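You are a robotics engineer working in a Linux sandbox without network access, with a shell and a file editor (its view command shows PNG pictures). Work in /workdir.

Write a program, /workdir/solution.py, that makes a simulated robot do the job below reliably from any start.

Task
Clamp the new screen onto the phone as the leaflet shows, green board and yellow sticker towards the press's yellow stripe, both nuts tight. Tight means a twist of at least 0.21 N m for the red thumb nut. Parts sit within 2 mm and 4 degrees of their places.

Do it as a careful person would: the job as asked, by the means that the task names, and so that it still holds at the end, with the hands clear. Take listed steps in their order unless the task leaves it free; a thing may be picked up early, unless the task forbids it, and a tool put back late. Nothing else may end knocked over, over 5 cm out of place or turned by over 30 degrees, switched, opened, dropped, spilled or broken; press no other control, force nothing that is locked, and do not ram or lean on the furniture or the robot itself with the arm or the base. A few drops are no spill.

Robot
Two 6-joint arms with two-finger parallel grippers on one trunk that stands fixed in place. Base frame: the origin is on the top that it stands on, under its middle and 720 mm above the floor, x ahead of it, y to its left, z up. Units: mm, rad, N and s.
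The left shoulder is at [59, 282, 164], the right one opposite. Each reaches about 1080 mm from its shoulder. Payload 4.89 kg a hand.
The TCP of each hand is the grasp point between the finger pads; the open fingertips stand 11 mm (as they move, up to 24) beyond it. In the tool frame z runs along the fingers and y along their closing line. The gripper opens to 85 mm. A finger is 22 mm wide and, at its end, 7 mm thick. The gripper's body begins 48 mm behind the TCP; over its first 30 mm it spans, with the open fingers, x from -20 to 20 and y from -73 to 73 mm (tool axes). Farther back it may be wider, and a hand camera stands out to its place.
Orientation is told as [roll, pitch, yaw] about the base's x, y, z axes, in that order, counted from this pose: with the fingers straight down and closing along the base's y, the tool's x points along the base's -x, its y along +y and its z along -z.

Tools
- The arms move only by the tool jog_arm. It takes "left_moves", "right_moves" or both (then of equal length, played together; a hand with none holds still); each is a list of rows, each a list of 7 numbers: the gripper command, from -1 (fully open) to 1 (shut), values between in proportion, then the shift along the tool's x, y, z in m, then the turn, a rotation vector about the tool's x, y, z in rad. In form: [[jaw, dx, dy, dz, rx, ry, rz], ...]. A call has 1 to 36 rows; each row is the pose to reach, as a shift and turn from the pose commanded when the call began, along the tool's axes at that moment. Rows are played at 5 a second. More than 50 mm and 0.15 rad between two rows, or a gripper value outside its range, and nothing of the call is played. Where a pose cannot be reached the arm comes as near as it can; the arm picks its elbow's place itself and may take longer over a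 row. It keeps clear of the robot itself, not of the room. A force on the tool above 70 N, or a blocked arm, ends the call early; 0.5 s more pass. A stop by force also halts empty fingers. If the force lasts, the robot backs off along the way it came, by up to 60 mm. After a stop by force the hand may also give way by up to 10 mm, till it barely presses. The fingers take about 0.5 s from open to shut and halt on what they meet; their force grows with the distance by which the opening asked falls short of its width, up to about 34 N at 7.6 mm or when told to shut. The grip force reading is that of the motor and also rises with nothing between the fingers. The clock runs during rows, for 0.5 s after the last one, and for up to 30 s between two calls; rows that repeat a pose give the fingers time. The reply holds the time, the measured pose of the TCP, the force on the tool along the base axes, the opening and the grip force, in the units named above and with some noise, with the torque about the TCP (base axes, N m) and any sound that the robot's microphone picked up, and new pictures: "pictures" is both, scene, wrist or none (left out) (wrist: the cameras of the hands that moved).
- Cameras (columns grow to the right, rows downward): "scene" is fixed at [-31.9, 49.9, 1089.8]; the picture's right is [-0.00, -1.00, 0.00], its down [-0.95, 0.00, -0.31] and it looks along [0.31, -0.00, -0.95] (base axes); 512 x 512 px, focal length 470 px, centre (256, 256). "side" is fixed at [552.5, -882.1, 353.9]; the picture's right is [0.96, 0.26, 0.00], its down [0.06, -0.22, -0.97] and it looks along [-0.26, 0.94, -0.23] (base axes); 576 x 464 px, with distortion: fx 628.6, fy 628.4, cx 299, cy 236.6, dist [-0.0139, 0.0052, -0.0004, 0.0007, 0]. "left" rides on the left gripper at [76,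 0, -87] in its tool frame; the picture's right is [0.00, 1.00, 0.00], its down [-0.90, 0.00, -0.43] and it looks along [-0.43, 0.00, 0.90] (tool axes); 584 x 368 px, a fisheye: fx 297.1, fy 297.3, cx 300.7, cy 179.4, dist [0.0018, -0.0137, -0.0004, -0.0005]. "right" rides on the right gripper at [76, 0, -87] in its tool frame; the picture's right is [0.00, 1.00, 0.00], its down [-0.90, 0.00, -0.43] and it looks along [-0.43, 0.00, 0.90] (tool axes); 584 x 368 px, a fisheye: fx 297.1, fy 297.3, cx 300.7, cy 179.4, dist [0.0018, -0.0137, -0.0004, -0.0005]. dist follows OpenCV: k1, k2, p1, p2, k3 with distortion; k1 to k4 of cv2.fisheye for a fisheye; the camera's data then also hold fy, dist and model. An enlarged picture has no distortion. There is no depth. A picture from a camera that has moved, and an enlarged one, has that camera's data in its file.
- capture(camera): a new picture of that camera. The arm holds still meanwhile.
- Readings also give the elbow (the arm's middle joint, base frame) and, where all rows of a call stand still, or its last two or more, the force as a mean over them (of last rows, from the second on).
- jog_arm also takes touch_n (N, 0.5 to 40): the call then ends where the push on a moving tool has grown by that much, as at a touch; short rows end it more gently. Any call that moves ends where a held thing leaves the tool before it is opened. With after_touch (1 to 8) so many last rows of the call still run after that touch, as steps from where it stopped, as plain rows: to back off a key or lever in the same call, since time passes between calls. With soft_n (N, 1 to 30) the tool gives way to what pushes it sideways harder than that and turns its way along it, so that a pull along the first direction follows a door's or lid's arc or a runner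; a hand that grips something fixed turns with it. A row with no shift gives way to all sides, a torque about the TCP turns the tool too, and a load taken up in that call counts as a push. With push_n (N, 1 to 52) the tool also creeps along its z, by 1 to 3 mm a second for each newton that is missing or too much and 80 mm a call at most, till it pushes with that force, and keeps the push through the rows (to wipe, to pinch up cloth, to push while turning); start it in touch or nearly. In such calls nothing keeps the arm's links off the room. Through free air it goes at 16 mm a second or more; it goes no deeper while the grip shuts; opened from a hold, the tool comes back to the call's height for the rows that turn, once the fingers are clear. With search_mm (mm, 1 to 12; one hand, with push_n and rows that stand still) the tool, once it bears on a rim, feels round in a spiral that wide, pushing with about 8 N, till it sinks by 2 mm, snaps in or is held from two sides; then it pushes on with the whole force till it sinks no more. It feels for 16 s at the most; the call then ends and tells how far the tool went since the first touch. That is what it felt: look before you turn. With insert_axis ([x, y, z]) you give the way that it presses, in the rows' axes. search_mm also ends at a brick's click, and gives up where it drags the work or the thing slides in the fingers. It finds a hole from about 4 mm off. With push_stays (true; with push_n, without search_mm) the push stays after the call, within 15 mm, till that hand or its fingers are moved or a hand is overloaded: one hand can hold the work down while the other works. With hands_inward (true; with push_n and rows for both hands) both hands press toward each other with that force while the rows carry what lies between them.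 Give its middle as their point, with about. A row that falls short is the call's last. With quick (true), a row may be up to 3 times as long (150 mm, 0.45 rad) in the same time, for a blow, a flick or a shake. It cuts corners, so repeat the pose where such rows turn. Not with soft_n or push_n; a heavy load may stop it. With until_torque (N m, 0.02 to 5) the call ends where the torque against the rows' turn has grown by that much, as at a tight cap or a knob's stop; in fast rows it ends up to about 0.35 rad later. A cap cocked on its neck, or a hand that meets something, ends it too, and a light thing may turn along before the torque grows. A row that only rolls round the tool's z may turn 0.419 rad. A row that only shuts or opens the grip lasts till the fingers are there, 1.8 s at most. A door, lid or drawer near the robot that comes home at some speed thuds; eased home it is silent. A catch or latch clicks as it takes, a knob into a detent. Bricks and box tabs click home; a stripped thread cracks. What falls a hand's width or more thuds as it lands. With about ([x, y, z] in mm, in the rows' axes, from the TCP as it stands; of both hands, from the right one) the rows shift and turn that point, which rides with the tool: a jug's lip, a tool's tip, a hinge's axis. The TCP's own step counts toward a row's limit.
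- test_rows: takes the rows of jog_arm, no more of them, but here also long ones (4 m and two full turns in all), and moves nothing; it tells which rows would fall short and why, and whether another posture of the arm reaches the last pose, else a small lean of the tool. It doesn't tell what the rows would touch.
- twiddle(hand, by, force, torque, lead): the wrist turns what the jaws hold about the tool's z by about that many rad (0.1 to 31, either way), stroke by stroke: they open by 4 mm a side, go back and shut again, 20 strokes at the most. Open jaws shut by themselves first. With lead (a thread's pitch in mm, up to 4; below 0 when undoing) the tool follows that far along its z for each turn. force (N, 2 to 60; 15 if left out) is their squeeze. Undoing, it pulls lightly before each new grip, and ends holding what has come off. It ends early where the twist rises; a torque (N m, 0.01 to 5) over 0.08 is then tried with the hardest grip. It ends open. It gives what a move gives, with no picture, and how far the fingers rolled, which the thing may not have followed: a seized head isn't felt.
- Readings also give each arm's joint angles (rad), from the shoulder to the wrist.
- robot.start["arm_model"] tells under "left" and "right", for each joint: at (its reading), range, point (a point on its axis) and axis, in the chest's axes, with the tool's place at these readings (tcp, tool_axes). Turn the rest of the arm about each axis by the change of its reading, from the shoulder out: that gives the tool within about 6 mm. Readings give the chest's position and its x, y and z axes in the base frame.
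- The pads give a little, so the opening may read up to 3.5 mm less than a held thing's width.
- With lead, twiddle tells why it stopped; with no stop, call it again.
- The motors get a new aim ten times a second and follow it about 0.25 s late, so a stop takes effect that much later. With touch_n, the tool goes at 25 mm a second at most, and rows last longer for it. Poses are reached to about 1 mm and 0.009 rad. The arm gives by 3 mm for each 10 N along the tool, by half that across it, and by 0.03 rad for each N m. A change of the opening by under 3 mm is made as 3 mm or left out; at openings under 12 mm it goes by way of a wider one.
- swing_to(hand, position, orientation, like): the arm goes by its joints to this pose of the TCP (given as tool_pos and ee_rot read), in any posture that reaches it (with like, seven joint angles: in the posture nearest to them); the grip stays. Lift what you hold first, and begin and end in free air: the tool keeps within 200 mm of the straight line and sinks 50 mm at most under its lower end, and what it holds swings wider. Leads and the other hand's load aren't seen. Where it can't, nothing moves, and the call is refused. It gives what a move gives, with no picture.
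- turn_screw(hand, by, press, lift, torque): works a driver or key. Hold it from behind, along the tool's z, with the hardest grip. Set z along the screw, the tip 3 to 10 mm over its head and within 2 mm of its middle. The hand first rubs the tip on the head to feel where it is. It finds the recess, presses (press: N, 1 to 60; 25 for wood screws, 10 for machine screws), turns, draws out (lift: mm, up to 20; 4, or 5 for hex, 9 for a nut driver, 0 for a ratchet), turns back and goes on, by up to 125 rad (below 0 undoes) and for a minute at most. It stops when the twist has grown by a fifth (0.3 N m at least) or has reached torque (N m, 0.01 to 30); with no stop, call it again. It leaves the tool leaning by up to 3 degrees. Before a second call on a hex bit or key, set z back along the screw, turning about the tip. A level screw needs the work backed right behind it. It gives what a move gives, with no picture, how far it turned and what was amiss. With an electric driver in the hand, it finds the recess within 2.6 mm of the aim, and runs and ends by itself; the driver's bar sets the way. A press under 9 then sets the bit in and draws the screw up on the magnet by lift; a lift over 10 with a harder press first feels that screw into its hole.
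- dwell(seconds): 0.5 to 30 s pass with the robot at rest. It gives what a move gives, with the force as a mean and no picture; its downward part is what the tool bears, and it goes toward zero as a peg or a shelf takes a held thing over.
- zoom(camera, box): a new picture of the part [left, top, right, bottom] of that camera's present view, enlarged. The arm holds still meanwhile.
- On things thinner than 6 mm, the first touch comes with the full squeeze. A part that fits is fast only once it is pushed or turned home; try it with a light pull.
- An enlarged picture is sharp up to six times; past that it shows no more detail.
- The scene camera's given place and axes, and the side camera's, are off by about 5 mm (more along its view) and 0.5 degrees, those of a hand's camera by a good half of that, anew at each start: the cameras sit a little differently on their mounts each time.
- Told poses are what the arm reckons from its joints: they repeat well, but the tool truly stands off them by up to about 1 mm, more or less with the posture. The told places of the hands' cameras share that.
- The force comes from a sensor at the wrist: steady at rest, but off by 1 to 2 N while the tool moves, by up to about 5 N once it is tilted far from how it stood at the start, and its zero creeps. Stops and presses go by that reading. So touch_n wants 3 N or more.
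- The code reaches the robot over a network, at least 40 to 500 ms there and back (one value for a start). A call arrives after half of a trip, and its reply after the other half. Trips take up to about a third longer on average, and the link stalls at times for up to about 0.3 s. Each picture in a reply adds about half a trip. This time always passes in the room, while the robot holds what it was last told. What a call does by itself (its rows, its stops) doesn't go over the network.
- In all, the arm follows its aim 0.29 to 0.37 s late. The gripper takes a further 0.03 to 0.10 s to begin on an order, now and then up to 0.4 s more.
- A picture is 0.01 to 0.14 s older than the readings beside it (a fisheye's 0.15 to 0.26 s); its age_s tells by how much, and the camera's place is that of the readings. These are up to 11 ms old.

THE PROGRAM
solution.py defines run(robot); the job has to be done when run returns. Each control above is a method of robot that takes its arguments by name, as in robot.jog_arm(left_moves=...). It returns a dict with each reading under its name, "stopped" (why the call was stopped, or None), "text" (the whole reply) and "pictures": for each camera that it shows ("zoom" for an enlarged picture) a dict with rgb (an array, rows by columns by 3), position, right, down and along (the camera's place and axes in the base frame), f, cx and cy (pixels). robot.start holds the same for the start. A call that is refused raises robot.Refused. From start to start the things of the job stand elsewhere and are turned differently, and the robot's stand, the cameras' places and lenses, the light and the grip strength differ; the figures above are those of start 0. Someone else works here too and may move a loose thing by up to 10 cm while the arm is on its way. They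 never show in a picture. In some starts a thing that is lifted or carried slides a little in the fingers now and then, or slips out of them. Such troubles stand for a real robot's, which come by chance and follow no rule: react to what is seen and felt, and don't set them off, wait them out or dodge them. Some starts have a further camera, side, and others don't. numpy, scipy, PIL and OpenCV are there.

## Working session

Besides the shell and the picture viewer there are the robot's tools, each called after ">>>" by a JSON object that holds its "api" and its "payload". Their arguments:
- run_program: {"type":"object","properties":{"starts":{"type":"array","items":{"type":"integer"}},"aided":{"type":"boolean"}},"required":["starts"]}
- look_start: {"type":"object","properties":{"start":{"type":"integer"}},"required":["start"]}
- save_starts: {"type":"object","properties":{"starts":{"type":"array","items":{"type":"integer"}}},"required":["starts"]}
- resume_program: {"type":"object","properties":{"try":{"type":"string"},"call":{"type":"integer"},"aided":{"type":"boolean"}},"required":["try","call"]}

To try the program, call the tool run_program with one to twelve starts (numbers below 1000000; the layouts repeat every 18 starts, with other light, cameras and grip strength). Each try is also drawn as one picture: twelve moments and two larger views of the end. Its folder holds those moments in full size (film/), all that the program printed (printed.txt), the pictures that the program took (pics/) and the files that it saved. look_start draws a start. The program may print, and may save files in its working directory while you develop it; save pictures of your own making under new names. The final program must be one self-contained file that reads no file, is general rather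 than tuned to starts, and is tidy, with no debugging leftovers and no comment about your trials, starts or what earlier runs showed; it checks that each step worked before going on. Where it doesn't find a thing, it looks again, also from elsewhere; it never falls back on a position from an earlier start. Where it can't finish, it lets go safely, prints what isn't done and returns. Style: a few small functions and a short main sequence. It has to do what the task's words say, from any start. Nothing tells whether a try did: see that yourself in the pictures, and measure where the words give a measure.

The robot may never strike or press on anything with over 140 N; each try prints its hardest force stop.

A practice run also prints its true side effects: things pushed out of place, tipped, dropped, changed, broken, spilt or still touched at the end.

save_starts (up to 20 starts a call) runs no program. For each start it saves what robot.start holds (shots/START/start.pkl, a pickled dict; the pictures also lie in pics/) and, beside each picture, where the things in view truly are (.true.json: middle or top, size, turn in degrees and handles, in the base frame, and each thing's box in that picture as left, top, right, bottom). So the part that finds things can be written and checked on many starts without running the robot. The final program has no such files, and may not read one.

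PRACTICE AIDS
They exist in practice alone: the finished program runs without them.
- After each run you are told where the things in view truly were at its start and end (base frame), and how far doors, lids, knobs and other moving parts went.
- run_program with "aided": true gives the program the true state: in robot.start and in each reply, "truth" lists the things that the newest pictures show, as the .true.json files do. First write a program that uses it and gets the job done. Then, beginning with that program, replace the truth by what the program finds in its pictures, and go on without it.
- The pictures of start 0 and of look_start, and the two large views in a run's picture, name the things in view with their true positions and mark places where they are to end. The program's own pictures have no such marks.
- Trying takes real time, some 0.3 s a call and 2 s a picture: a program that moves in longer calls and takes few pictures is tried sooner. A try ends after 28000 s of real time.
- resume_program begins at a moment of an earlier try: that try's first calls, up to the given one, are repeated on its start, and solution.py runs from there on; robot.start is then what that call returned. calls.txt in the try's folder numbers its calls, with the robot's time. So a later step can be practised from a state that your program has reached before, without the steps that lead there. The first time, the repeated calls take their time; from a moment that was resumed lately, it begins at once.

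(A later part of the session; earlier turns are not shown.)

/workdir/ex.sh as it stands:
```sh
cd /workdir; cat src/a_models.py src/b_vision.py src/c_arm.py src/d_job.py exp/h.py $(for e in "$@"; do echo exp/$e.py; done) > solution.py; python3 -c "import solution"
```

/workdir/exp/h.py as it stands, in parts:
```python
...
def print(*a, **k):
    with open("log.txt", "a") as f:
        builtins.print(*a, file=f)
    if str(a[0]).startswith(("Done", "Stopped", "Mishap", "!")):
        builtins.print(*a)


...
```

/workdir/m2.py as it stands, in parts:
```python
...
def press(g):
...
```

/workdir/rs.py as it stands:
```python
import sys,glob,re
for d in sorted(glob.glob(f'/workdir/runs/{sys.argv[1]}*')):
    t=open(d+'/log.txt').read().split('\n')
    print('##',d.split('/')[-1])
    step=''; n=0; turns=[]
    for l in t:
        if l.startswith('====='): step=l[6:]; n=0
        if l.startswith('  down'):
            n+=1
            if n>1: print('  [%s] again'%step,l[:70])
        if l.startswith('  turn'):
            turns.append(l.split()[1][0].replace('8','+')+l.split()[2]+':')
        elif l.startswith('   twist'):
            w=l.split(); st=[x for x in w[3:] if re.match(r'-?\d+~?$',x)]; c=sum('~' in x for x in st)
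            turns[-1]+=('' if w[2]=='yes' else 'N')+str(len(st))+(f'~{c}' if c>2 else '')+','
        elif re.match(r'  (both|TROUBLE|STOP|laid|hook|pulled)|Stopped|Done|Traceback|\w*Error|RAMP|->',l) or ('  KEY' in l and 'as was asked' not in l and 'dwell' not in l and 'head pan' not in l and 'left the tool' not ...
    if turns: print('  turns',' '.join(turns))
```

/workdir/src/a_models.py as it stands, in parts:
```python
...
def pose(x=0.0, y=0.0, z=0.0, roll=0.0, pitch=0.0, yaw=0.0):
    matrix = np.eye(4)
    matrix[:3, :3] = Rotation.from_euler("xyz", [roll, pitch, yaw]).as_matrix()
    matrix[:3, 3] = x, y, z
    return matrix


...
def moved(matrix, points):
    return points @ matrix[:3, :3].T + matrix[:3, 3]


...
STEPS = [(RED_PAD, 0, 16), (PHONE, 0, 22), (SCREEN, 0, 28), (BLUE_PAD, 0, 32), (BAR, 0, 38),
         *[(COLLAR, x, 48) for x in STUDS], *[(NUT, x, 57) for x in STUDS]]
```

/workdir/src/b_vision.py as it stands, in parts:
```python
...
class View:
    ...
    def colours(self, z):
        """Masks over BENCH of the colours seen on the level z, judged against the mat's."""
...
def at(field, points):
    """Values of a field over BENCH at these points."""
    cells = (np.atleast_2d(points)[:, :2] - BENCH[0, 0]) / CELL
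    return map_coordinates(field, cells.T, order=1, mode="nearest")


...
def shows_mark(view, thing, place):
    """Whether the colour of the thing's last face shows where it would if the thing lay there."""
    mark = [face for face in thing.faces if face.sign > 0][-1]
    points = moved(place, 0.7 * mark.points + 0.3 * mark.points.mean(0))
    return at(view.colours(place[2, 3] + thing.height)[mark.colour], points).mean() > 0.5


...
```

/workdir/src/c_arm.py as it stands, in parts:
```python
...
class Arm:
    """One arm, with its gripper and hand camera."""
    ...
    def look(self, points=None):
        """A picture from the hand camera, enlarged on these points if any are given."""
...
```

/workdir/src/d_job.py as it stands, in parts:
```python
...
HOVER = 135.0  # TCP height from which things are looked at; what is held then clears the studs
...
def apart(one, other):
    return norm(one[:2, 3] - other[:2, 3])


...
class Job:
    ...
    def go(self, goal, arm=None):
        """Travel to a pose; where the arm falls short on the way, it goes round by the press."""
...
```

```bash
cd /workdir && sed -n '/===== screen/,/===== blue/p' runs/062_start39/log.txt | cut -c1-170 | head -24; echo; sed -n '/===== screen/,/===== blue/p' runs/063_start39/log.txt | cut -c1-170 | head -10
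```

```text
===== screen 589.2
saved 2 at call 206
  sighting [470.00 -12.00 0.00 | 0.00 0.00 90.00] 0.86
  plan left 19 0
  hover left [('[466.16 -11.68 7.12 | -0.14 0.42 87.16]', 0.74), ('[466.16 -11.68 7.11 | -0.16 0.43 87.16]', 0.74), ('[466.16 -11.68 7.11 | -0.16 0.43 87.16]', 0.74)]
  low [466.40 -11.19 7.96 | 0.02 0.23 87.24] 0.84
  grip [-0.28 -0.51 -18.94 | 0.02 -0.05 179.95] 58.1 35.1 [-0.7  0.2  2.9]
  in hand [-0.14 0.37 -18.67 | -0.31 -0.28 179.85] 0.9 58.1 
  STOP 218 jog_arm stopped in row 6 (left hand): the held thing left the tool; the commanded pose is now the measured one
  KEY 218 jog_arm stopped in row 6 (left hand) the held thing left the tool; the commanded pose is now the measured one
Mishap: the left arm stopped in row 6 (left hand): the held thing left the tool; the commanded pose is now the measured one.
  TROUBLE the left arm stopped in row 6 (left hand): the held thing left the tool; the commanded pose is now the measured one stopped in row 6 (left hand): the held thing
  press [0.38 -0.12 -0.02 | -0.02 -0.00 0.09] 0.92
  seated [0.31 -0.40 3.47 | -0.09 2.68 0.09] 0.63
  sighting [412.00 10.00 0.00 | 0.00 0.00 90.00] 0.59
  plan left 49 30
  hover left [('[406.19 10.55 7.28 | 16.33 -0.23 87.29]', 0.98), ('[406.19 10.55 7.29 | 16.35 -0.23 87.29]', 0.98), ('[406.19 10.56 7.31 | 16.36 -0.23 87.29]', 0.98)]
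  plan left 51 30
  hover left [('[406.11 10.44 7.27 | 16.11 -0.04 87.13]', 0.75), ('[406.13 10.48 7.38 | 16.25 -0.05 87.13]', 0.75), ('[406.12 10.33 6.95 | 16.35 0.13 87.14]', 0.74)]
  low [407.70 11.46 9.11 | 15.69 -1.09 86.74] 0.78
  grip [29.47 -0.17 -25.08 | 0.22 -0.16 -179.94] 0.0 24.9 [0.  0.8 9.5]
Mishap: the fingers missed the screen.
  TROUBLE the fingers missed the screen None
  press [-0.24 -0.27 -0.00 | -0.02 0.00 -0.02] 0.89

===== screen 589.2
saved 2 at call 206
  sighting [470.00 -12.00 0.00 | 0.00 0.00 90.00] 0.86
  plan left 19 0
  hover left [('[466.11 -11.33 7.01 | -0.19 0.51 87.22]', 0.75), ('[466.10 -11.34 7.00 | -0.19 0.51 87.22]', 0.75), ('[466.10 -11.34 7.00 | -0.19 0.51 87.22]', 0.75)]
  low [466.63 -11.25 8.00 | 0.08 0.18 87.12] 0.85
  grip [-0.05 0.06 -18.70 | -0.04 0.18 179.94] 58.1 34.7 [-0.4  0.1  0.3]
  in hand [-0.02 0.33 -18.36 | -0.37 0.08 -179.97] 0.87 58.1 
  press [0.30 -0.45 0.18 | -0.01 -0.03 0.07] 0.84
  in hand [-0.09 0.16 -21.50 | -0.16 -0.15 179.90] 0.86 58.1 
```

```bash
cd /workdir && cat > exp/mk.py <<'E'


_inst2 = Job.install


def install(self, thing, x, z):
    _inst2(self, thing, x, z)
    if thing.ways:
        self.go(self.press @ pose(z=HOVER))
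        view = self.arm.look()
        out = []
        for t, xx, zz in STEPS[len(self.placed) - 1:len(self.placed) + 1]:
            if t.ways:
                place = self.press @ pose(xx, 0, zz)
                mark = [face for face in t.faces if face.sign > 0][-1]
                points = moved(place, 0.7 * mark.points + 0.3 * mark.points.mean(0))
                out.append((t.name, round(float(at(view.colours(place[2, 3] + t.height)[mark.colour], points).mean()), 2)))
        print("-> marks", out)


Job.install = install
E
bash ex.sh mk
```

```text
(no output)
```

>>> {"api": "run_program", "payload": {"starts": [42,44,45,46,47,48]}}

```text
start 42: the program ran to its end; ended at 1399 s after 684 calls; force stops 0; side effects: none; picture: runs/064_start42/film.png
truly, at the start (base frame, mm): red press pad middle [174.0, 305.0, 3.0], turned 120.0 degrees; white phone body middle [94.0, -58.0, 4.0], turned 84.0 degrees; new phone screen middle [358.0, -91.0, 10.0], turned -95.0 degrees; blue press pad middle [161.0, -192.0, 3.0], turned 22.0 degrees; gold pressure bar middle [350.0, 218.0, 5.0], turned -152.0 degrees; white collar middle [144.0, 138.0, 5.0], turned 122.0 degrees; white collar middle [25.0, -199.0, 5.0], turned -74.0 degrees; red thumb nut middle [279.0, -145.0, 8.0], turned -124.0 degrees; red thumb nut middle [429.0, -20.0, 8.0], turned -16.0 degrees; screen press leaflet middle [571.0, -28.0, 133.0], turned -91.0 degrees; small white monitor middle [455.0, -435.0, 43.0], turned -90.0 degrees; black thumb nut middle [373.0, -330.0, 8.0], turned -90.0 degrees; monitor rest middle [455.0, -435.0, 9.0], turned -90.0 degrees; short orange spacer middle [380.0, -407.0, 10.0], turned -90.0 degrees; black thumb nut middle [315.0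, -330.0, 8.0], turned -90.0 degrees; long black spacer middle [380.0, -475.0, 28.0], turned -90.0 degrees
truly, at the end (base frame, mm): red press pad middle [220.0, 9.0, 19.0], turned 90.0 degrees; white phone body middle [221.0, 9.0, 26.0], turned -90.0 degrees; new phone screen middle [220.0, 9.0, 30.0], turned -90.0 degrees; blue press pad middle [221.0, 8.0, 35.0], turned 90.0 degrees; gold pressure bar middle [221.0, 8.0, 43.0], turned 90.0 degrees; white collar middle [221.0, 94.0, 52.0], turned 120.0 degrees; white collar middle [220.0, -77.0, 52.0], turned 151.0 degrees; red thumb nut middle [220.0, -77.0, 64.0], turned -51.0 degrees; red thumb nut middle [221.0, 95.0, 64.0], turned 37.0 degrees
Mishap: the red pad needs a better grip.
Mishap: the red pad is not in the fingers.
Mishap: the right arm stopped in row 6 (right hand): the held thing left the tool; the commanded pose is now the measured one.
Mishap: the fingers met something beside the phone body.
Mishap: the thumb nut is not in the fingers.
Done: the screen is clamped and both nuts are tight.

start 44: the program ran to its end; ended at 863 s after 488 calls; force stops 0; side effects: none; picture: runs/064_start44/film.png
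truly, at the start (base frame, mm): red press pad middle [89.0, 177.0, 3.0], turned 127.0 degrees; white phone body middle [274.0, 265.0, 4.0], turned 93.0 degrees; new phone screen middle [452.0, 97.0, 10.0], turned -92.0 degrees; blue press pad middle [271.0, -158.0, 3.0], turned -82.0 degrees; gold pressure bar middle [375.0, 59.0, 5.0], turned -93.0 degrees; white collar middle [173.0, -140.0, 5.0], turned -40.0 degrees; white collar middle [91.0, 39.0, 5.0], turned -71.0 degrees; red thumb nut middle [487.0, -245.0, 8.0], turned 162.0 degrees; red thumb nut middle [347.0, -158.0, 8.0], turned 32.0 degrees; screen press leaflet middle [605.0, 55.0, 133.0], turned -89.0 degrees; black thumb nut middle [423.0, -280.0, 8.0], turned -90.0 degrees; small white monitor middle [505.0, -385.0, 43.0], turned -90.0 degrees; black thumb nut middle [365.0, -280.0, 8.0], turned -90.0 degrees; short orange spacer middle [430.0, -357.0, 10.0], turned -90.0 degrees; monitor rest middle [505.0, -385.0, 9.0], turned -90.0 degrees; gold board clamp middle [305.0, -279.0, 4.0], turned -90.0 degrees
truly, at the end (base frame, mm): red press pad middle [271.0, 59.0, 19.0], turned 90.0 degrees; white phone body middle [271.0, 60.0, 26.0], turned -90.0 degrees; new phone screen middle [271.0, 60.0, 30.0], turned -90.0 degrees; blue press pad middle [271.0, 60.0, 35.0], turned -90.0 degrees; gold pressure bar middle [270.0, 60.0, 43.0], turned -90.0 degrees; white collar middle [272.0, 146.0, 52.0], turned -25.0 degrees; white collar middle [270.0, -26.0, 52.0], turned 94.0 degrees; red thumb nut middle [271.0, 146.0, 64.0], turned -109.0 degrees; red thumb nut middle [270.0, -26.0, 64.0], turned 121.0 degrees
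Done: the screen is clamped and both nuts are tight.

start 45: the program ran to its end; ended at 1057 s after 500 calls; force stops 0; side effects: none; picture: runs/064_start45/film.png
truly, at the start (base frame, mm): red press pad middle [101.0, 209.0, 3.0], turned 23.0 degrees; white phone body middle [350.0, 340.0, 4.0], turned 97.0 degrees; new phone screen middle [472.0, 125.0, 10.0], turned -92.0 degrees; blue press pad middle [136.0, -42.0, 3.0], turned -78.0 degrees; gold pressure bar middle [363.0, 105.0, 5.0], turned -89.0 degrees; white collar middle [240.0, -175.0, 5.0], turned 140.0 degrees; white collar middle [439.0, -176.0, 5.0], turned -164.0 degrees; red thumb nut middle [291.0, -186.0, 8.0], turned 85.0 degrees; red thumb nut middle [442.0, -112.0, 8.0], turned -128.0 degrees; black thumb nut middle [423.0, -280.0, 8.0], turned -90.0 degrees; small white monitor middle [505.0, -385.0, 43.0], turned -90.0 degrees; black thumb nut middle [365.0, -280.0, 8.0], turned -90.0 degrees; screen press leaflet middle [628.0, 92.0, 133.0], turned -90.0 degrees; short orange spacer middle [430.0, -357.0, 10.0], turned -90.0 degrees; monitor rest middle [505.0, -385.0, 9.0], turned -90.0 degrees; long black spacer middle [430.0, -425.0, 28.0], turned -90.0 degrees
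truly, at the end (base frame, mm): red press pad middle [269.0, 59.0, 19.0], turned -91.0 degrees; white phone body middle [269.0, 59.0, 26.0], turned -91.0 degrees; new phone screen middle [269.0, 59.0, 30.0], turned -91.0 degrees; blue press pad middle [269.0, 59.0, 35.0], turned -91.0 degrees; gold pressure bar middle [269.0, 60.0, 43.0], turned -91.0 degrees; white collar middle [272.0, 145.0, 52.0], turned -160.0 degrees; white collar middle [267.0, -26.0, 52.0], turned 61.0 degrees; red thumb nut middle [267.0, -27.0, 64.0], turned -167.0 degrees; red thumb nut middle [271.0, 145.0, 64.0], turned 27.0 degrees
Done: the screen is clamped and both nuts are tight.

start 46: the program ran to its end; ended at 1162 s after 566 calls; force stops 0; side effects: none; picture: runs/064_start46/film.png
truly, at the start (base frame, mm): red press pad middle [215.0, 226.0, 3.0], turned 103.0 degrees; white phone body middle [387.0, 266.0, 4.0], turned 115.0 degrees; new phone screen middle [402.0, 114.0, 10.0], turned -86.0 degrees; blue press pad middle [277.0, -215.0, 3.0], turned 171.0 degrees; gold pressure bar middle [325.0, 10.0, 5.0], turned -90.0 degrees; white collar middle [417.0, -5.0, 5.0], turned -89.0 degrees; white collar middle [381.0, -117.0, 5.0], turned -101.0 degrees; red thumb nut middle [120.0, -197.0, 8.0], turned -167.0 degrees; red thumb nut middle [407.0, -276.0, 8.0], turned 80.0 degrees; screen press leaflet middle [565.0, 92.0, 133.0], turned -91.0 degrees; small white monitor middle [455.0, -435.0, 43.0], turned -90.0 degrees; monitor rest middle [455.0, -435.0, 9.0], turned -90.0 degrees; screen rest middle [402.0, 114.0, 4.0], turned -86.0 degrees; black thumb nut middle [373.0, -330.0, 8.0], turned -90.0 degrees; short orange spacer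 middle [380.0, -407.0, 10.0], turned -90.0 degrees; long black spacer middle [380.0, -475.0, 28.0], turned -90.0 degrees
truly, at the end (base frame, mm): red press pad middle [221.0, 10.0, 19.0], turned 90.0 degrees; white phone body middle [221.0, 10.0, 26.0], turned -90.0 degrees; new phone screen middle [221.0, 10.0, 30.0], turned -90.0 degrees; blue press pad middle [221.0, 10.0, 35.0], turned -90.0 degrees; gold pressure bar middle [221.0, 10.0, 43.0], turned -90.0 degrees; white collar middle [221.0, 96.0, 52.0], turned -33.0 degrees; white collar middle [221.0, -76.0, 52.0], turned 110.0 degrees; red thumb nut middle [221.0, 96.0, 64.0], turned -45.0 degrees; red thumb nut middle [221.0, -76.0, 64.0], turned -63.0 degrees
Mishap: the left arm stopped in row 9 (left hand): the held thing left the tool; the commanded pose is now the measured one.
Mishap: the fingers missed the collar.
Done: the screen is clamped and both nuts are tight.

start 47: the program ran to its end; ended at 1200 s after 539 calls; force stops 0; side effects: none; picture: runs/064_start47/film.png
truly, at the start (base frame, mm): red press pad middle [58.0, 215.0, 3.0], turned -20.0 degrees; white phone body middle [449.0, 332.0, 4.0], turned 0.0 degrees; new phone screen middle [468.0, 101.0, 10.0], turned -85.0 degrees; blue press pad middle [329.0, -191.0, 3.0], turned -7.0 degrees; gold pressure bar middle [381.0, 44.0, 5.0], turned -94.0 degrees; white collar middle [165.0, -52.0, 5.0], turned 156.0 degrees; white collar middle [197.0, -178.0, 5.0], turned -31.0 degrees; red thumb nut middle [169.0, 116.0, 8.0], turned -83.0 degrees; red thumb nut middle [361.0, -106.0, 8.0], turned -4.0 degrees; screen press leaflet middle [628.0, 73.0, 133.0], turned -88.0 degrees; small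 white monitor middle [505.0, -385.0, 43.0], turned -90.0 degrees; monitor rest middle [505.0, -385.0, 9.0], turned -90.0 degrees; black thumb nut middle [423.0, -280.0, 8.0], turned -90.0 degrees; short orange spacer middle [430.0, -357.0, 10.0], turned -90.0 degrees; long black spacer middle [430.0, -425.0, 28.0], turned -90.0 degrees; black thumb nut middle [365.0, -280.0, 8.0], turned -90.0 degrees
truly, at the end (base frame, mm): red press pad middle [260.0, 63.0, 19.0], turned -94.0 degrees; white phone body middle [259.0, 62.0, 26.0], turned -94.0 degrees; new phone screen middle [259.0, 63.0, 30.0], turned -94.0 degrees; blue press pad middle [259.0, 62.0, 35.0], turned 86.0 degrees; gold pressure bar middle [259.0, 63.0, 43.0], turned -94.0 degrees; white collar middle [265.0, 148.0, 52.0], turned 152.0 degrees; white collar middle [254.0, -23.0, 52.0], turned -67.0 degrees; red thumb nut middle [253.0, -23.0, 64.0], turned 145.0 degrees; red thumb nut middle [265.0, 148.0, 64.0], turned -12.0 degrees
Done: the screen is clamped and both nuts are tight.

start 48: the program ran to its end; ended at 1133 s after 552 calls; force stops 0; side effects: none; picture: runs/064_start48/film.png
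truly, at the start (base frame, mm): red press pad middle [393.0, 331.0, 3.0], turned -90.0 degrees; white phone body middle [220.0, 395.0, 4.0], turned 129.0 degrees; new phone screen middle [468.0, 70.0, 10.0], turned -89.0 degrees; blue press pad middle [127.0, -105.0, 3.0], turned 164.0 degrees; gold pressure bar middle [378.0, 21.0, 5.0], turned -84.0 degrees; white collar middle [365.0, 195.0, 5.0], turned 28.0 degrees; white collar middle [337.0, -150.0, 5.0], turned 18.0 degrees; red thumb nut middle [175.0, 116.0, 8.0], turned -1.0 degrees; red thumb nut middle [466.0, -171.0, 8.0], turned 89.0 degrees; screen press leaflet middle [623.0, -21.0, 133.0], turned -92.0 degrees; small white monitor middle [505.0, -385.0, 43.0], turned -90.0 degrees; black thumb nut middle [423.0, -280.0, 8.0], turned -90.0 degrees; monitor rest middle [505.0, -385.0, 9.0], turned -90.0 degrees; short orange spacer middle [430.0, -357.0, 10.0], turned -90.0 degrees; black thumb nut middle [365.0, -280.0, 8.0], turned -90.0 degrees; long black spacer middle [430.0, -425.0, 28.0], turned -90.0 degrees
truly, at the end (base frame, mm): red press pad middle [268.0, 61.0, 19.0], turned -91.0 degrees; white phone body middle [268.0, 61.0, 26.0], turned -91.0 degrees; new phone screen middle [268.0, 61.0, 30.0], turned -91.0 degrees; blue press pad middle [268.0, 60.0, 35.0], turned 89.0 degrees; gold pressure bar middle [268.0, 62.0, 43.0], turned -91.0 degrees; white collar middle [267.0, -25.0, 52.0], turned -48.0 degrees; white collar middle [270.0, 147.0, 52.0], turned 47.0 degrees; red thumb nut middle [267.0, -25.0, 64.0], turned -97.0 degrees; red thumb nut middle [269.0, 147.0, 64.0], turned 105.0 degrees
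Mishap: the right arm stopped in row 9 (right hand): the held thing left the tool; the commanded pose is now the measured one.
Done: the screen is clamped and both nuts are tight.
```

```bash
cd /workdir; python3 rs.py 064 | grep -v "both" | cut -c1-150 | head -90
```

```text
## 064_start42
[red pad 143.8]  TROUBLE the red pad needs a better grip None
[red pad 143.8]  laid [331.00 61.90 22.20 | -0.11 -0.69 90.30] [ 1.  -2.8  7.1]
[red pad 143.8]  STOP 92 jog_arm stopped in row 4 (right hand): the held thing left the tool; the commanded pose is now the measured one
[red pad 143.8]  KEY 92 jog_arm heard thud
[red pad 143.8]  TROUBLE the red pad is not in the fingers None
[red pad 143.8]  plan right 64 0
[red pad 143.8]  plan right 54 0
-> marks [('red pad', 1.0), ('phone body', 0.0)]
[phone body 345.6]  STOP 150 jog_arm stopped in row 6 (right hand): the held thing left the tool; the commanded pose is now the measured one
[phone body 345.6]  TROUBLE the right arm stopped in row 6 (right hand): the held thing left the tool; the commanded pose is now the measured one st
[phone body 345.6]  plan right 84 30
[phone body 345.6]  hook [0.32 -0.29 -0.59 | 0.29 -0.06 0.05] [-0.5  0.1  0.1]
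[phone body 345.6]  pulled [0.34 68.52 3.51 | 0.00 0.00 0.05] [-0.5  0.2  1.3]
[phone body 345.6]  TROUBLE the fingers met something beside the phone body None
-> marks [('phone body', 0.97), ('screen', 0.0)]
  [screen 607.4] again   down False [0.20 -0.27 3.03 | -0.54 -0.05 -0.10] [-1.9 -0.3  1.5] [ 
-> marks [('screen', 1.0), ('blue pad', 0.0)]
  [blue pad 651.2] again   down True [0.02 -0.53 1.21 | 0.02 0.65 -0.02] [1.  2.4 4.1] [-0.22  
-> marks [('blue pad', 1.0), ('pressure bar', 0.5)]
-> marks [('pressure bar', 1.0)]
  [collar 782.7] again   down True [0.35 0.04 -0.50 | 0.16 0.16 0.26] [ 0.1 -1.   0.6] [0.15 
[thumb nut 985.1]  STOP 485 jog_arm stopped in row 1 (right hand): the held thing left the tool; the commanded pose is now the measured one
[thumb nut 985.1]  TROUBLE the thumb nut is not in the fingers None
## 064_start44
-> marks [('red pad', 1.0), ('phone body', 0.0)]
-> marks [('phone body', 1.0), ('screen', 0.0)]
-> marks [('screen', 1.0), ('blue pad', 0.0)]
-> marks [('blue pad', 1.0), ('pressure bar', 0.5)]
-> marks [('pressure bar', 1.0)]
  [collar 403.1] again   down True [0.08 0.21 -0.40 | 0.19 0.79 -0.01] [0.8 1.1 0.6] [-0.18  
## 064_start45
-> marks [('red pad', 1.0), ('phone body', 0.0)]
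-> marks [('phone body', 1.0), ('screen', 0.0)]
  [screen 316.6] again   down False [-0.07 -0.23 1.91 | 0.03 0.04 0.06] [-0.3 -0.4  1.7] [ 0.
-> marks [('screen', 1.0), ('blue pad', 0.0)]
-> marks [('blue pad', 1.0), ('pressure bar', 0.5)]
-> marks [('pressure bar', 1.0)]
  [thumb nut 739.3] again   down False [0.51 -0.57 6.86 | -0.02 -1.29 -0.01] [-3.2 -0.5 -2. ] [-
## 064_start46
-> marks [('red pad', 1.0), ('phone body', 0.0)]
[phone body 189.1]  STOP 92 jog_arm stopped in row 9 (left hand): the held thing left the tool; the commanded pose is now the measured one
[phone body 189.1]  KEY 92 jog_arm heard thud
[phone body 189.1]  TROUBLE the left arm stopped in row 9 (left hand): the held thing left the tool; the commanded pose is now the measured one stop
[phone body 189.1]  plan left 58 -30
-> marks [('phone body', 1.0), ('screen', 0.0)]
[screen 379.0]  plan left 50 0
-> marks [('screen', 1.0), ('blue pad', 0.0)]
-> marks [('blue pad', 1.0), ('pressure bar', 0.5)]
-> marks [('pressure bar', 1.0)]
[collar 534.0]  TROUBLE the fingers missed the collar None
## 064_start47
  [red pad 156.2] again   down True [0.71 -0.41 -0.40 | -0.05 -0.08 -0.25] [-0.9 -0.9  3.8] [ 
-> marks [('red pad', 1.0), ('phone body', 0.0)]
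-> marks [('phone body', 1.0), ('screen', 0.0)]
-> marks [('screen', 1.0), ('blue pad', 0.0)]
-> marks [('blue pad', 1.0), ('pressure bar', 0.5)]
-> marks [('pressure bar', 1.0)]
## 064_start48
-> marks [('red pad', 1.0), ('phone body', 0.0)]
[phone body 240.4]  STOP 112 jog_arm stopped in row 9 (right hand): the held thing left the tool; the commanded pose is now the measured one
[phone body 240.4]  TROUBLE the right arm stopped in row 9 (right hand): the held thing left the tool; the commanded pose is now the measured one st
[phone body 240.4]  plan right 37 15
-> marks [('phone body', 1.0), ('screen', 0.0)]
-> marks [('screen', 1.0), ('blue pad', 0.0)]
-> marks [('blue pad', 1.0), ('pressure bar', 0.5)]
-> marks [('pressure bar', 1.0)]
```

View /workdir/runs/064_start47/film.png

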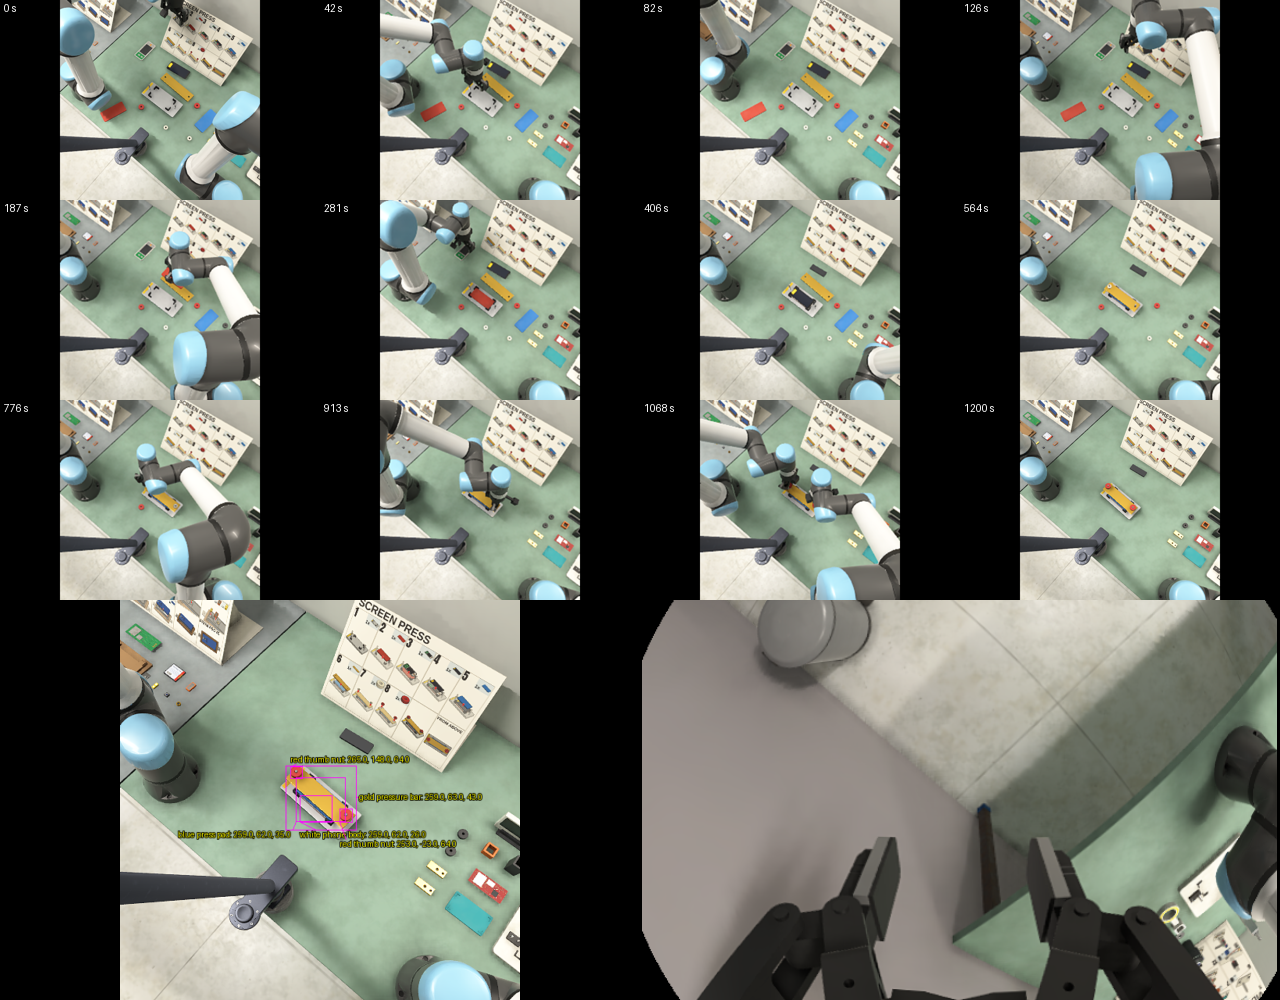

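```bash
cd /workdir && grep -h "both\|stroke False" runs/064_start47/log.txt runs/064_start48/log.txt runs/064_start45/log.txt runs/064_start46/log.txt | cut -c1-330; ls runs/064_start47/film
```

```text
  both + True 2.1 2/30.0 3/30.0 3/30.0 3/30.0 3/30.0 3/30.0 4/30.0 4/30.0 6/30.0 5/30.0 6/30.0 3/30.0 8/30.0 16/30.0 15/30.0 19/30.0 10/30.0 14/30.0 15~/30.0 19/29.7 4/29.7 2/29.2 -6/28.9 12 35 [] []
  both - True 1.74 3/28.1 3/28.1 3/28.1 3/28.1 2/28.1 3/28.1 4/28.1 5/28.1 4/28.1 6/28.1 9/28.1 10/28.1 9/28.1 17/28.1 26/28.1 23/28.1 12/28.1 19/28.1 14~/28.1 18/28.1 24~/28.1 37/28.1 30/28.1 28~/28.1 12~/28.1 [] []
  both + True 0.94 22~/29.7 14~/30.0 22/30.0 2~/30.0 22/30.0 6/29.7 10~/29.2 -7/28.9 18~ 19 19 17/28.1 27/28.1 28/28.1 26~/28.4 29/28.4 50~/28.4 [] []
  both - True 0.28 2~/28.9 3/28.1 32/28.1 22~/28.1 38/28.1 14~/28.1 17~/28.1 7/28.1 4/28.1 18~/28.1 2~/28.1 12/28.1 10/28.1 5~ 9 11~ 23 [] []
  both + True 0.52 5/28.9 28/29.2 19/29.2 11/29.2 22/29.7 9~/29.7 10~/29.7 8/30.0 6/30.0 2~/30.0 -3/30.0 2~/30.0 2~/30.0 5/30.0 3/30.0 [] []
  both - True 0.8 9/28.1 34~/28.1 25~/28.1 6/28.1 32/28.4 15/28.4 21/28.4 24~/28.4 27~/28.4 23~/28.4 28/28.4 22/28.4 14~/28.4 13/28.9 21/29.2 [] []
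Done: the screen is clamped and both nuts are tight.
  both + True 1.9 -2/29.6 3/29.6 2/29.6 2/29.6 2/29.6 3/29.6 2/29.6 4/29.6 6/29.6 8/29.6 4/29.6 12/29.6 10/29.6 11/29.3 2/28.5 32/28.1 29/28.1 32 35 28~ 28 21 33 32 26/28.1 46/28.1 [] []
  both - True 1.52 0/28.1 2/28.1 5/28.1 3/28.1 4/28.1 4/28.1 3/28.1 7/28.1 2/28.1 5/28.1 6/28.1 9/28.1 14/28.1 6 26 29 19 38 22 23~ 14 9 0 14 7 -9 [] []
  both + True 0.34 8/29.6 3/29.3 3/28.5 29 44 [] []
  both - True 0.14 7/28.1 25/28.1 38/28.1 7~/28.1 19/28.1 [] []
  both + True 0.44 -1~/30.0 12/29.6 12/28.9 8/28.1 22 60/28.1 [] []
  both - True 0.1 -14/28.5 36 23 19 -18 -11 [] []
Done: the screen is clamped and both nuts are tight.
  both + True 1.6 0/30.0 3/30.0 3/30.0 4/30.0 2/30.0 3/30.0 5/30.0 6/30.0 10/30.0 9/30.0 15/30.0 21/30.0 20/30.0 19/30.0 24/30.0 25/30.0 31/30.0 31/29.5 21/29.5 17/29.3 9/29.3 3/28.3 40/28.1 [] []
  both - True 1.3 -5/28.8 0/28.8 0/28.8 1/28.8 2/28.8 2/28.8 4/28.8 5/28.8 7/28.8 9/28.8 9/28.8 21/28.8 23/28.8 16/28.8 25/28.8 26/28.8 36/28.8 12/28.8 5/28.8 4/28.8 13/28.8 12/28.8 13/28.8 [] []
  both + True 0.22 -27/28.1 25 17 29 41 [] []
  both - True 0.1 -7/30.0 40/30.0 23/30.0 -3/30.0 -11/30.0 [] []
  both + True 0.2 -25/29.3 9/28.8 42 [] []
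  both - True 0.1 1~/30.0 46/30.0 11/30.0 [] []
Done: the screen is clamped and both nuts are tight.
  both + True 1.94 0/30.0 4/30.0 3/30.0 2/30.0 2/30.0 3/30.0 4/30.0 5/30.0 6/30.0 3/30.0 8/30.0 9/30.0 8/30.0 18/30.0 21/30.0 13/30.0 12/29.6 2/29.1 -6/28.4 27 25 25 27 38/28.1 [] []
  both - True 1.82 0 2 2 1 2 2 2 2 2 3 4 7 8 11 12 19 23 24 24 23 32 34 27 44 [] []
  both + True 0.4 7/30.0 12/29.6 1/28.8 4/28.1 44 [] []
  both - True 0.3 -4/29.6 3/28.8 10/28.1 49/28.1 19/28.1 [] []
  both + True 0.48 -2/30.0 14/29.6 6/29.1 -8/28.4 15 26 43 [] []
  both - True 0.3 -11/29.6 7/29.1 -6/28.4 37/28.1 10/28.1 12/28.1 15/28.1 [] []
Done: the screen is clamped and both nuts are tight.
00_0s.png
01_42s.png
02_82s.png
03_126s.png
04_187s.png
05_281s.png
06_406s.png
07_564s.png
08_776s.png
09_913s.png
10_1068s.png
11_1200s.png
```

```bash
cd /workdir && sed -i 's/\[mark.colour\], points).mean() > 0.5/[mark.colour], points).mean() > 0.7/' src/b_vision.py && grep saved runs/064_start47/log.txt | tail -3; cat exp/w.py | head -70; cat exp/v.py | head -60
```

```text
saved 7 at call 265
saved 8 at call 350
saved 9 at call 436


CUM = {}


def track(reply):
    a = TRUTH(reply)
    if len(a) == 2:
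        for k in (0, 1):
            CUM[k] = CUM[k] + (CUM[k, 0] - a[k] + 180) % 360 - 180 if k in CUM else CUM0
            CUM[k, 0] = a[k]


_play = Arm.play


def play(self, poses, **options):
    ok = _play(self, poses, **options)
    track(self.reply)
    return ok


Arm.play = play
cum = lambda: f"(-{CUM[0]} +{CUM[1]})"
SEAT = lambda k: pose(STUDS[1 - k], 0, 57, yaw=np.pi * (k == 0))


def stack(job):
    t = job.arm.reply["truth"]
    print("X stack", [(e["name"].split()[-1], e["foot_top_z"], e["tilt"]) for e in t if 44 < e["centre"][2] < 80 and apart(pose(*e["centre"]), job.press) < 100], [(e["centre"], e["yaw"]) for e in t if "bar" in e["name"]])


def run(robot):
    job = load_at(robot, STATE, SIDE)
    job.arm.jaws(job.arm.opening)
    try:
        experiment(job)
    except Trouble as t:
        print("Stopped", t)
    stack(job)

STATE, SIDE, CUM0 = "/workdir/runs/056_start69/state_9.pkl", "right", 2070
_arrived = Arm.arrived


def arrived(self, reply, goal):
    track(reply)
    return _arrived(self, reply, goal)


Arm.arrived = arrived
_turn_nuts = Job.turn_nuts


def turn_nuts(self):
    r = _turn_nuts(self)
    print("X stroke", cum())
    return r


Job.turn_nuts = turn_nuts


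def experiment(job):
    _tighten(job)
    stack(job)
    job.withdraw()
    print("X end", cum())
```

```bash
cd /workdir && cat > exp/t.py <<'E'


CUM, LAST, JOB = {}, {}, []


def track(reply):
    t = reply.get("truth") or []
    if not JOB:
        return
    job = JOB[0]
    bar = [e["yaw"] for e in t if e["name"] == "gold pressure bar"]
    if bar:
        LAST["bar"] = bar[0]
    for e in t:
        if "red thumb" in e["name"] and 60 < e["centre"][2] < 74 and "bar" in LAST and apart(pose(*e["centre"]), job.press) < 100:
            k = "+" if e["centre"][1] > job.press[1, 3] else "-"
            if k not in CUM and not LAST.get("on"):
                continue
            a = e["yaw"] - LAST["bar"]
            CUM[k] = CUM[k] + (LAST[k] - a + 135) % 360 - 135 if k in CUM else 0
            LAST[k] = a


_arrived, _turn_nuts, _run_down, _withdraw, _wind_up = Arm.arrived, Job.turn_nuts, Job.run_down, Job.withdraw, wind_up


def arrived(self, reply, goal):
    track(reply)
    return _arrived(self, reply, goal)


def turn_nuts(self):
    r = _turn_nuts(self)
    print("-> stroke", {k: round(v) for k, v in CUM.items()})
    return r


def run_down(self, seat):
    JOB[:] = [self]
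    LAST["on"] = True
    _run_down(self, seat)
    LAST["on"] = False
    print("-> down", {k: round(v) for k, v in CUM.items()})


def withdraw(self):
    _withdraw(self)
    print("-> end", {k: round(v) for k, v in CUM.items()})


Arm.arrived, Job.turn_nuts, Job.run_down, Job.withdraw = arrived, turn_nuts, run_down, withdraw
E
bash ex.sh t
```

```text
(no output)
```

>>> {"api": "resume_program", "payload": {"try": "064_start47", "call": 265, "aided": true}}

```text
start 47: the program ran to its end; ended at 1214 s after 283 calls; force stops 0; side effects: none; picture: runs/065_start47/film.png
truly, at the start (base frame, mm): red press pad middle [58.0, 215.0, 3.0], turned -20.0 degrees; white phone body middle [449.0, 332.0, 4.0], turned 0.0 degrees; new phone screen middle [468.0, 101.0, 10.0], turned -85.0 degrees; blue press pad middle [329.0, -191.0, 3.0], turned -7.0 degrees; gold pressure bar middle [381.0, 44.0, 5.0], turned -94.0 degrees; white collar middle [165.0, -52.0, 5.0], turned 156.0 degrees; white collar middle [197.0, -178.0, 5.0], turned -31.0 degrees; red thumb nut middle [169.0, 116.0, 8.0], turned -83.0 degrees; red thumb nut middle [361.0, -106.0, 8.0], turned -4.0 degrees; screen press leaflet middle [628.0, 73.0, 133.0], turned -88.0 degrees; small white monitor middle [505.0, -385.0, 43.0], turned -90.0 degrees; monitor rest middle [505.0, -385.0, 9.0], turned -90.0 degrees; black thumb nut middle [423.0, -280.0, 8.0], turned -90.0 degrees; short orange spacer middle [430.0, -357.0, 10.0], turned -90.0 degrees; long black spacer middle [430.0, -425.0, 28.0], turned -90.0 degrees; black thumb nut middle [365.0, -280.0, 8.0], turned -90.0 degrees
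truly, at the end (base frame, mm): red press pad middle [257.0, 65.0, 19.0], turned -97.0 degrees; white phone body middle [256.0, 64.0, 26.0], turned -97.0 degrees; new phone screen middle [257.0, 65.0, 30.0], turned -97.0 degrees; blue press pad middle [256.0, 64.0, 35.0], turned 84.0 degrees; gold pressure bar middle [256.0, 65.0, 43.0], turned -97.0 degrees; white collar middle [267.0, 150.0, 52.0], turned 149.0 degrees; white collar middle [247.0, -21.0, 52.0], turned -70.0 degrees; red thumb nut middle [246.0, -21.0, 64.0], turned 139.0 degrees; red thumb nut middle [266.0, 150.0, 64.0], turned -14.0 degrees
Done
```

```bash
cd /workdir; grep "^->\|both" runs/065_start47/log.txt | cut -c1-330; grep -h "X " runs/06[01]_start69/log.txt | cut -c1-200
```

```text
-> down {'+': -44}
-> down {'+': -44, '-': -403}
  both + True 2.3 2/29.7 1/29.7 2/29.7 3/29.7 1/29.7 3/29.7 2/29.7 4/29.7 0/29.7 6/29.7 3/29.7 4/29.7 4/29.7 9/29.7 29/30.0 17~/30.0 19/30.0 17/30.0 13~/30.0 11~/30.0 1/30.0 1/29.7 -5/29.2 -2/28.4 24~ 9~ 41/28.1 22~/28.1 30/28.1 7/28.1 12/28.1 24/28.1 [191] [90]
  both - True 2.26 1/28.4 1/28.4 4/28.4 3/28.4 3/28.4 4/28.4 3/28.4 4/28.4 4/28.4 5/28.4 5/28.4 4/28.4 5/28.4 8/28.1 13/28.1 9/28.1 34~/28.1 20/28.1 11~/28.1 26/28.1 17/28.1 16~/28.1 22/28.4 22/28.4 27~/28.4 24/28.4 25/28.4 17~/28.4 32~/28.9 18~/28.9 16~/28.9 27~/29.2 [4] [240]
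-> stroke {'+': 57, '-': -278}
  both + True 1.14 19~/28.9 19/28.9 21/28.9 31/28.9 26/29.2 23/29.2 34/29.2 27~/29.2 17~/29.7 33~/29.7 16/29.7 6/29.7 17/29.7 11/29.7 0/29.7 -7/28.9 -4~/28.1 32 19 18~/28.1 18/28.1 42~/28.1 [90] [71]
  both - True 0.72 17/29.7 15/29.7 13~/30.0 23/30.0 20/30.0 17/30.0 16/29.7 23/29.7 6/29.7 13/29.2 -4~/28.1 20~ 37~ 17/28.1 9 17 8~ 24 -4 5~ 10 24 [240] [234]
-> stroke {'+': 73, '-': -273}
  both + True 0.52 -5~/28.1 11/28.1 30/28.1 21/28.4 27/28.4 34/28.4 23~/28.4 23/28.9 19~/28.9 28/28.9 23/29.2 [86] [70]
  both - True 0.52 31~/28.9 15/28.9 21/28.9 19~/28.9 23~/29.2 23~/29.2 28/29.2 24~/29.7 11/29.7 12/29.7 5/30.0 [236] [226]
-> stroke {'+': 67, '-': -273}
-> end {'+': 64, '-': -274}
X gripped 49.9 [-0.8 -1.1  2.5]
X scan 1 0.2:-0.2 0.5:-0.1 0.8:-0.1 1.0:1.6 1.2:1.2 1.5:3.4 1.8:6.8
X scan 1 1.5:-6.6 1.2:-9.4 1.0:-9.7 0.8:-6.7 0.5:-6.4 0.2:-6.1 0.0:-6.3 -0.2:-2.6 -0.5:-0.5 -0.8:1.3 -1.0:0.7 -1.2:1.5 -1.5:1.1 -1.8:3.0 -2.0:6.1
X scan 5 0.2:-3.0 0.3:17.0 0.5:27.0 0.7:27.0 0.9:27.0 1.0:30.0 1.2:50.0
X scan 5 1.0:-46.0 0.9:-41.0 0.7:-50.0 0.5:-28.0 0.3:-9.0 0.2:-12.0 0.0:20.0 -0.2:23.0 -0.3:35.0 -0.5:29.0 -0.7:46.0
X scan 0 0.2:0.0 0.5:-0.1 0.8:0.9 1.0:0.3 1.2:3.5 1.5:1.1 1.8:3.8 2.0:2.5 2.2:3.8 2.5:6.9
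X scan 0 2.2:-10.7 2.0:-10.7 1.8:-10.4 1.5:-9.9 1.2:-5.9 1.0:-5.7 0.8:-6.3 0.5:-2.2 0.2:0.2 0.0:1.7 -0.2:1.1 -0.5:2.6 -0.8:2.2 -1.0:5.1
X scan 1 0.2:0.2 0.5:-0.1 0.8:0.9 1.0:1.1 1.2:0.9 1.5:2.7 1.8:3.3 2.0:4.6 2.2:4.7 2.5:7.5
X scan 1 2.2:-7.7 2.0:-7.6 1.8:-7.7 1.5:-7.6 1.2:-5.0 1.0:-5.0 0.8:-4.9 0.5:-1.2 0.2:0.7 0.0:-0.2 -0.2:1.1 -0.5:0.2 -0.8:2.9 -1.0:2.4 -1.2:6.3
X bar [-0.52 -0.65 -0.38 | 0.02 -0.20 0.04]
X visit - False (-2161 +2069)
X visit + False (-2161 +2160)
X visit - False (-2291 +2125)
X visit + False (-2160 +2272)
X visit - False (-2254 +2182)
X visit + False (-2239 +2218)
X visit - False (-2247 +2190)
X visit + False (-2245 +2218)
X visit - False (-2245 +2217)
X visit + False (-2244 +2219)
X visit - False (-2245 +2218)
X visit + False (-2242 +2218)
X visit - False (-2244 +2218)
X visit + False (-2242 +2215)
X visit - False (-2243 +2215)
X visit + True (-2242 +2209)
X visit - False (-2243 +2206)
X visit + True (-2241 +2211)
X visit - False (-2246 +2204)
X visit + False (-2244 +2219)
X visit - False (-2246 +2218)
X visit + False (-2245 +2218)
X stack [('collar', [48.0, 57.0], 0), ('collar', [48.0, 57.0], 0), ('nut', [57.0, 72.0], 0), ('nut', [57.0, 72.0], 0)] [([171.0, 1.0, 43.0], -121.0)]
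X stroke (-2220 +2224)
X stroke (-2225 +2227)
X stroke (-2233 +2231)
X stack [('collar', [48.0, 57.0], 0), ('collar', [48.0, 57.0], 0), ('nut', [57.0, 72.0], 0), ('nut', [57.0, 72.0], 0)] [([209.0, 12.0, 43.0], -96.0)]
X end (-2233 +2231)
X stack [('collar', [48.0, 57.0], 0), ('collar', [48.0, 57.0], 0), ('nut', [57.0, 72.0], 0), ('nut', [57.0, 72.0], 0)] [([209.0, 12.0, 43.0], -96.0)]
```

```bash
cd /workdir && for d in runs/062_* runs/064_* runs/056_start69; do echo -n "$d "; grep "^  grip" $d/log.txt | tail -1 | sed 's/.*\] \([0-9.]* [0-9.]*\) \[.*/\1/' | tr '\n' ' '; grep "both" $d/log.txt | tr -cd '~' | wc -c; done
```

```text
runs/062_start36 27.6 31.8 1
runs/062_start38 29.9 27.9 5
runs/062_start39 49.9 34.8 0
runs/062_start40 29.2 40.8 0
runs/062_start41 29.6 43.1 0
runs/062_start50 29.6 38.6 22
runs/064_start42 29.6 28.2 1
runs/064_start44 29.2 32.5 1
runs/064_start45 29.5 40.6 1
runs/064_start46 29.6 29.5 0
runs/064_start47 29.7 28.6 31
runs/064_start48 30.4 35.4 4
runs/056_start69 30.0 23.0 0
```

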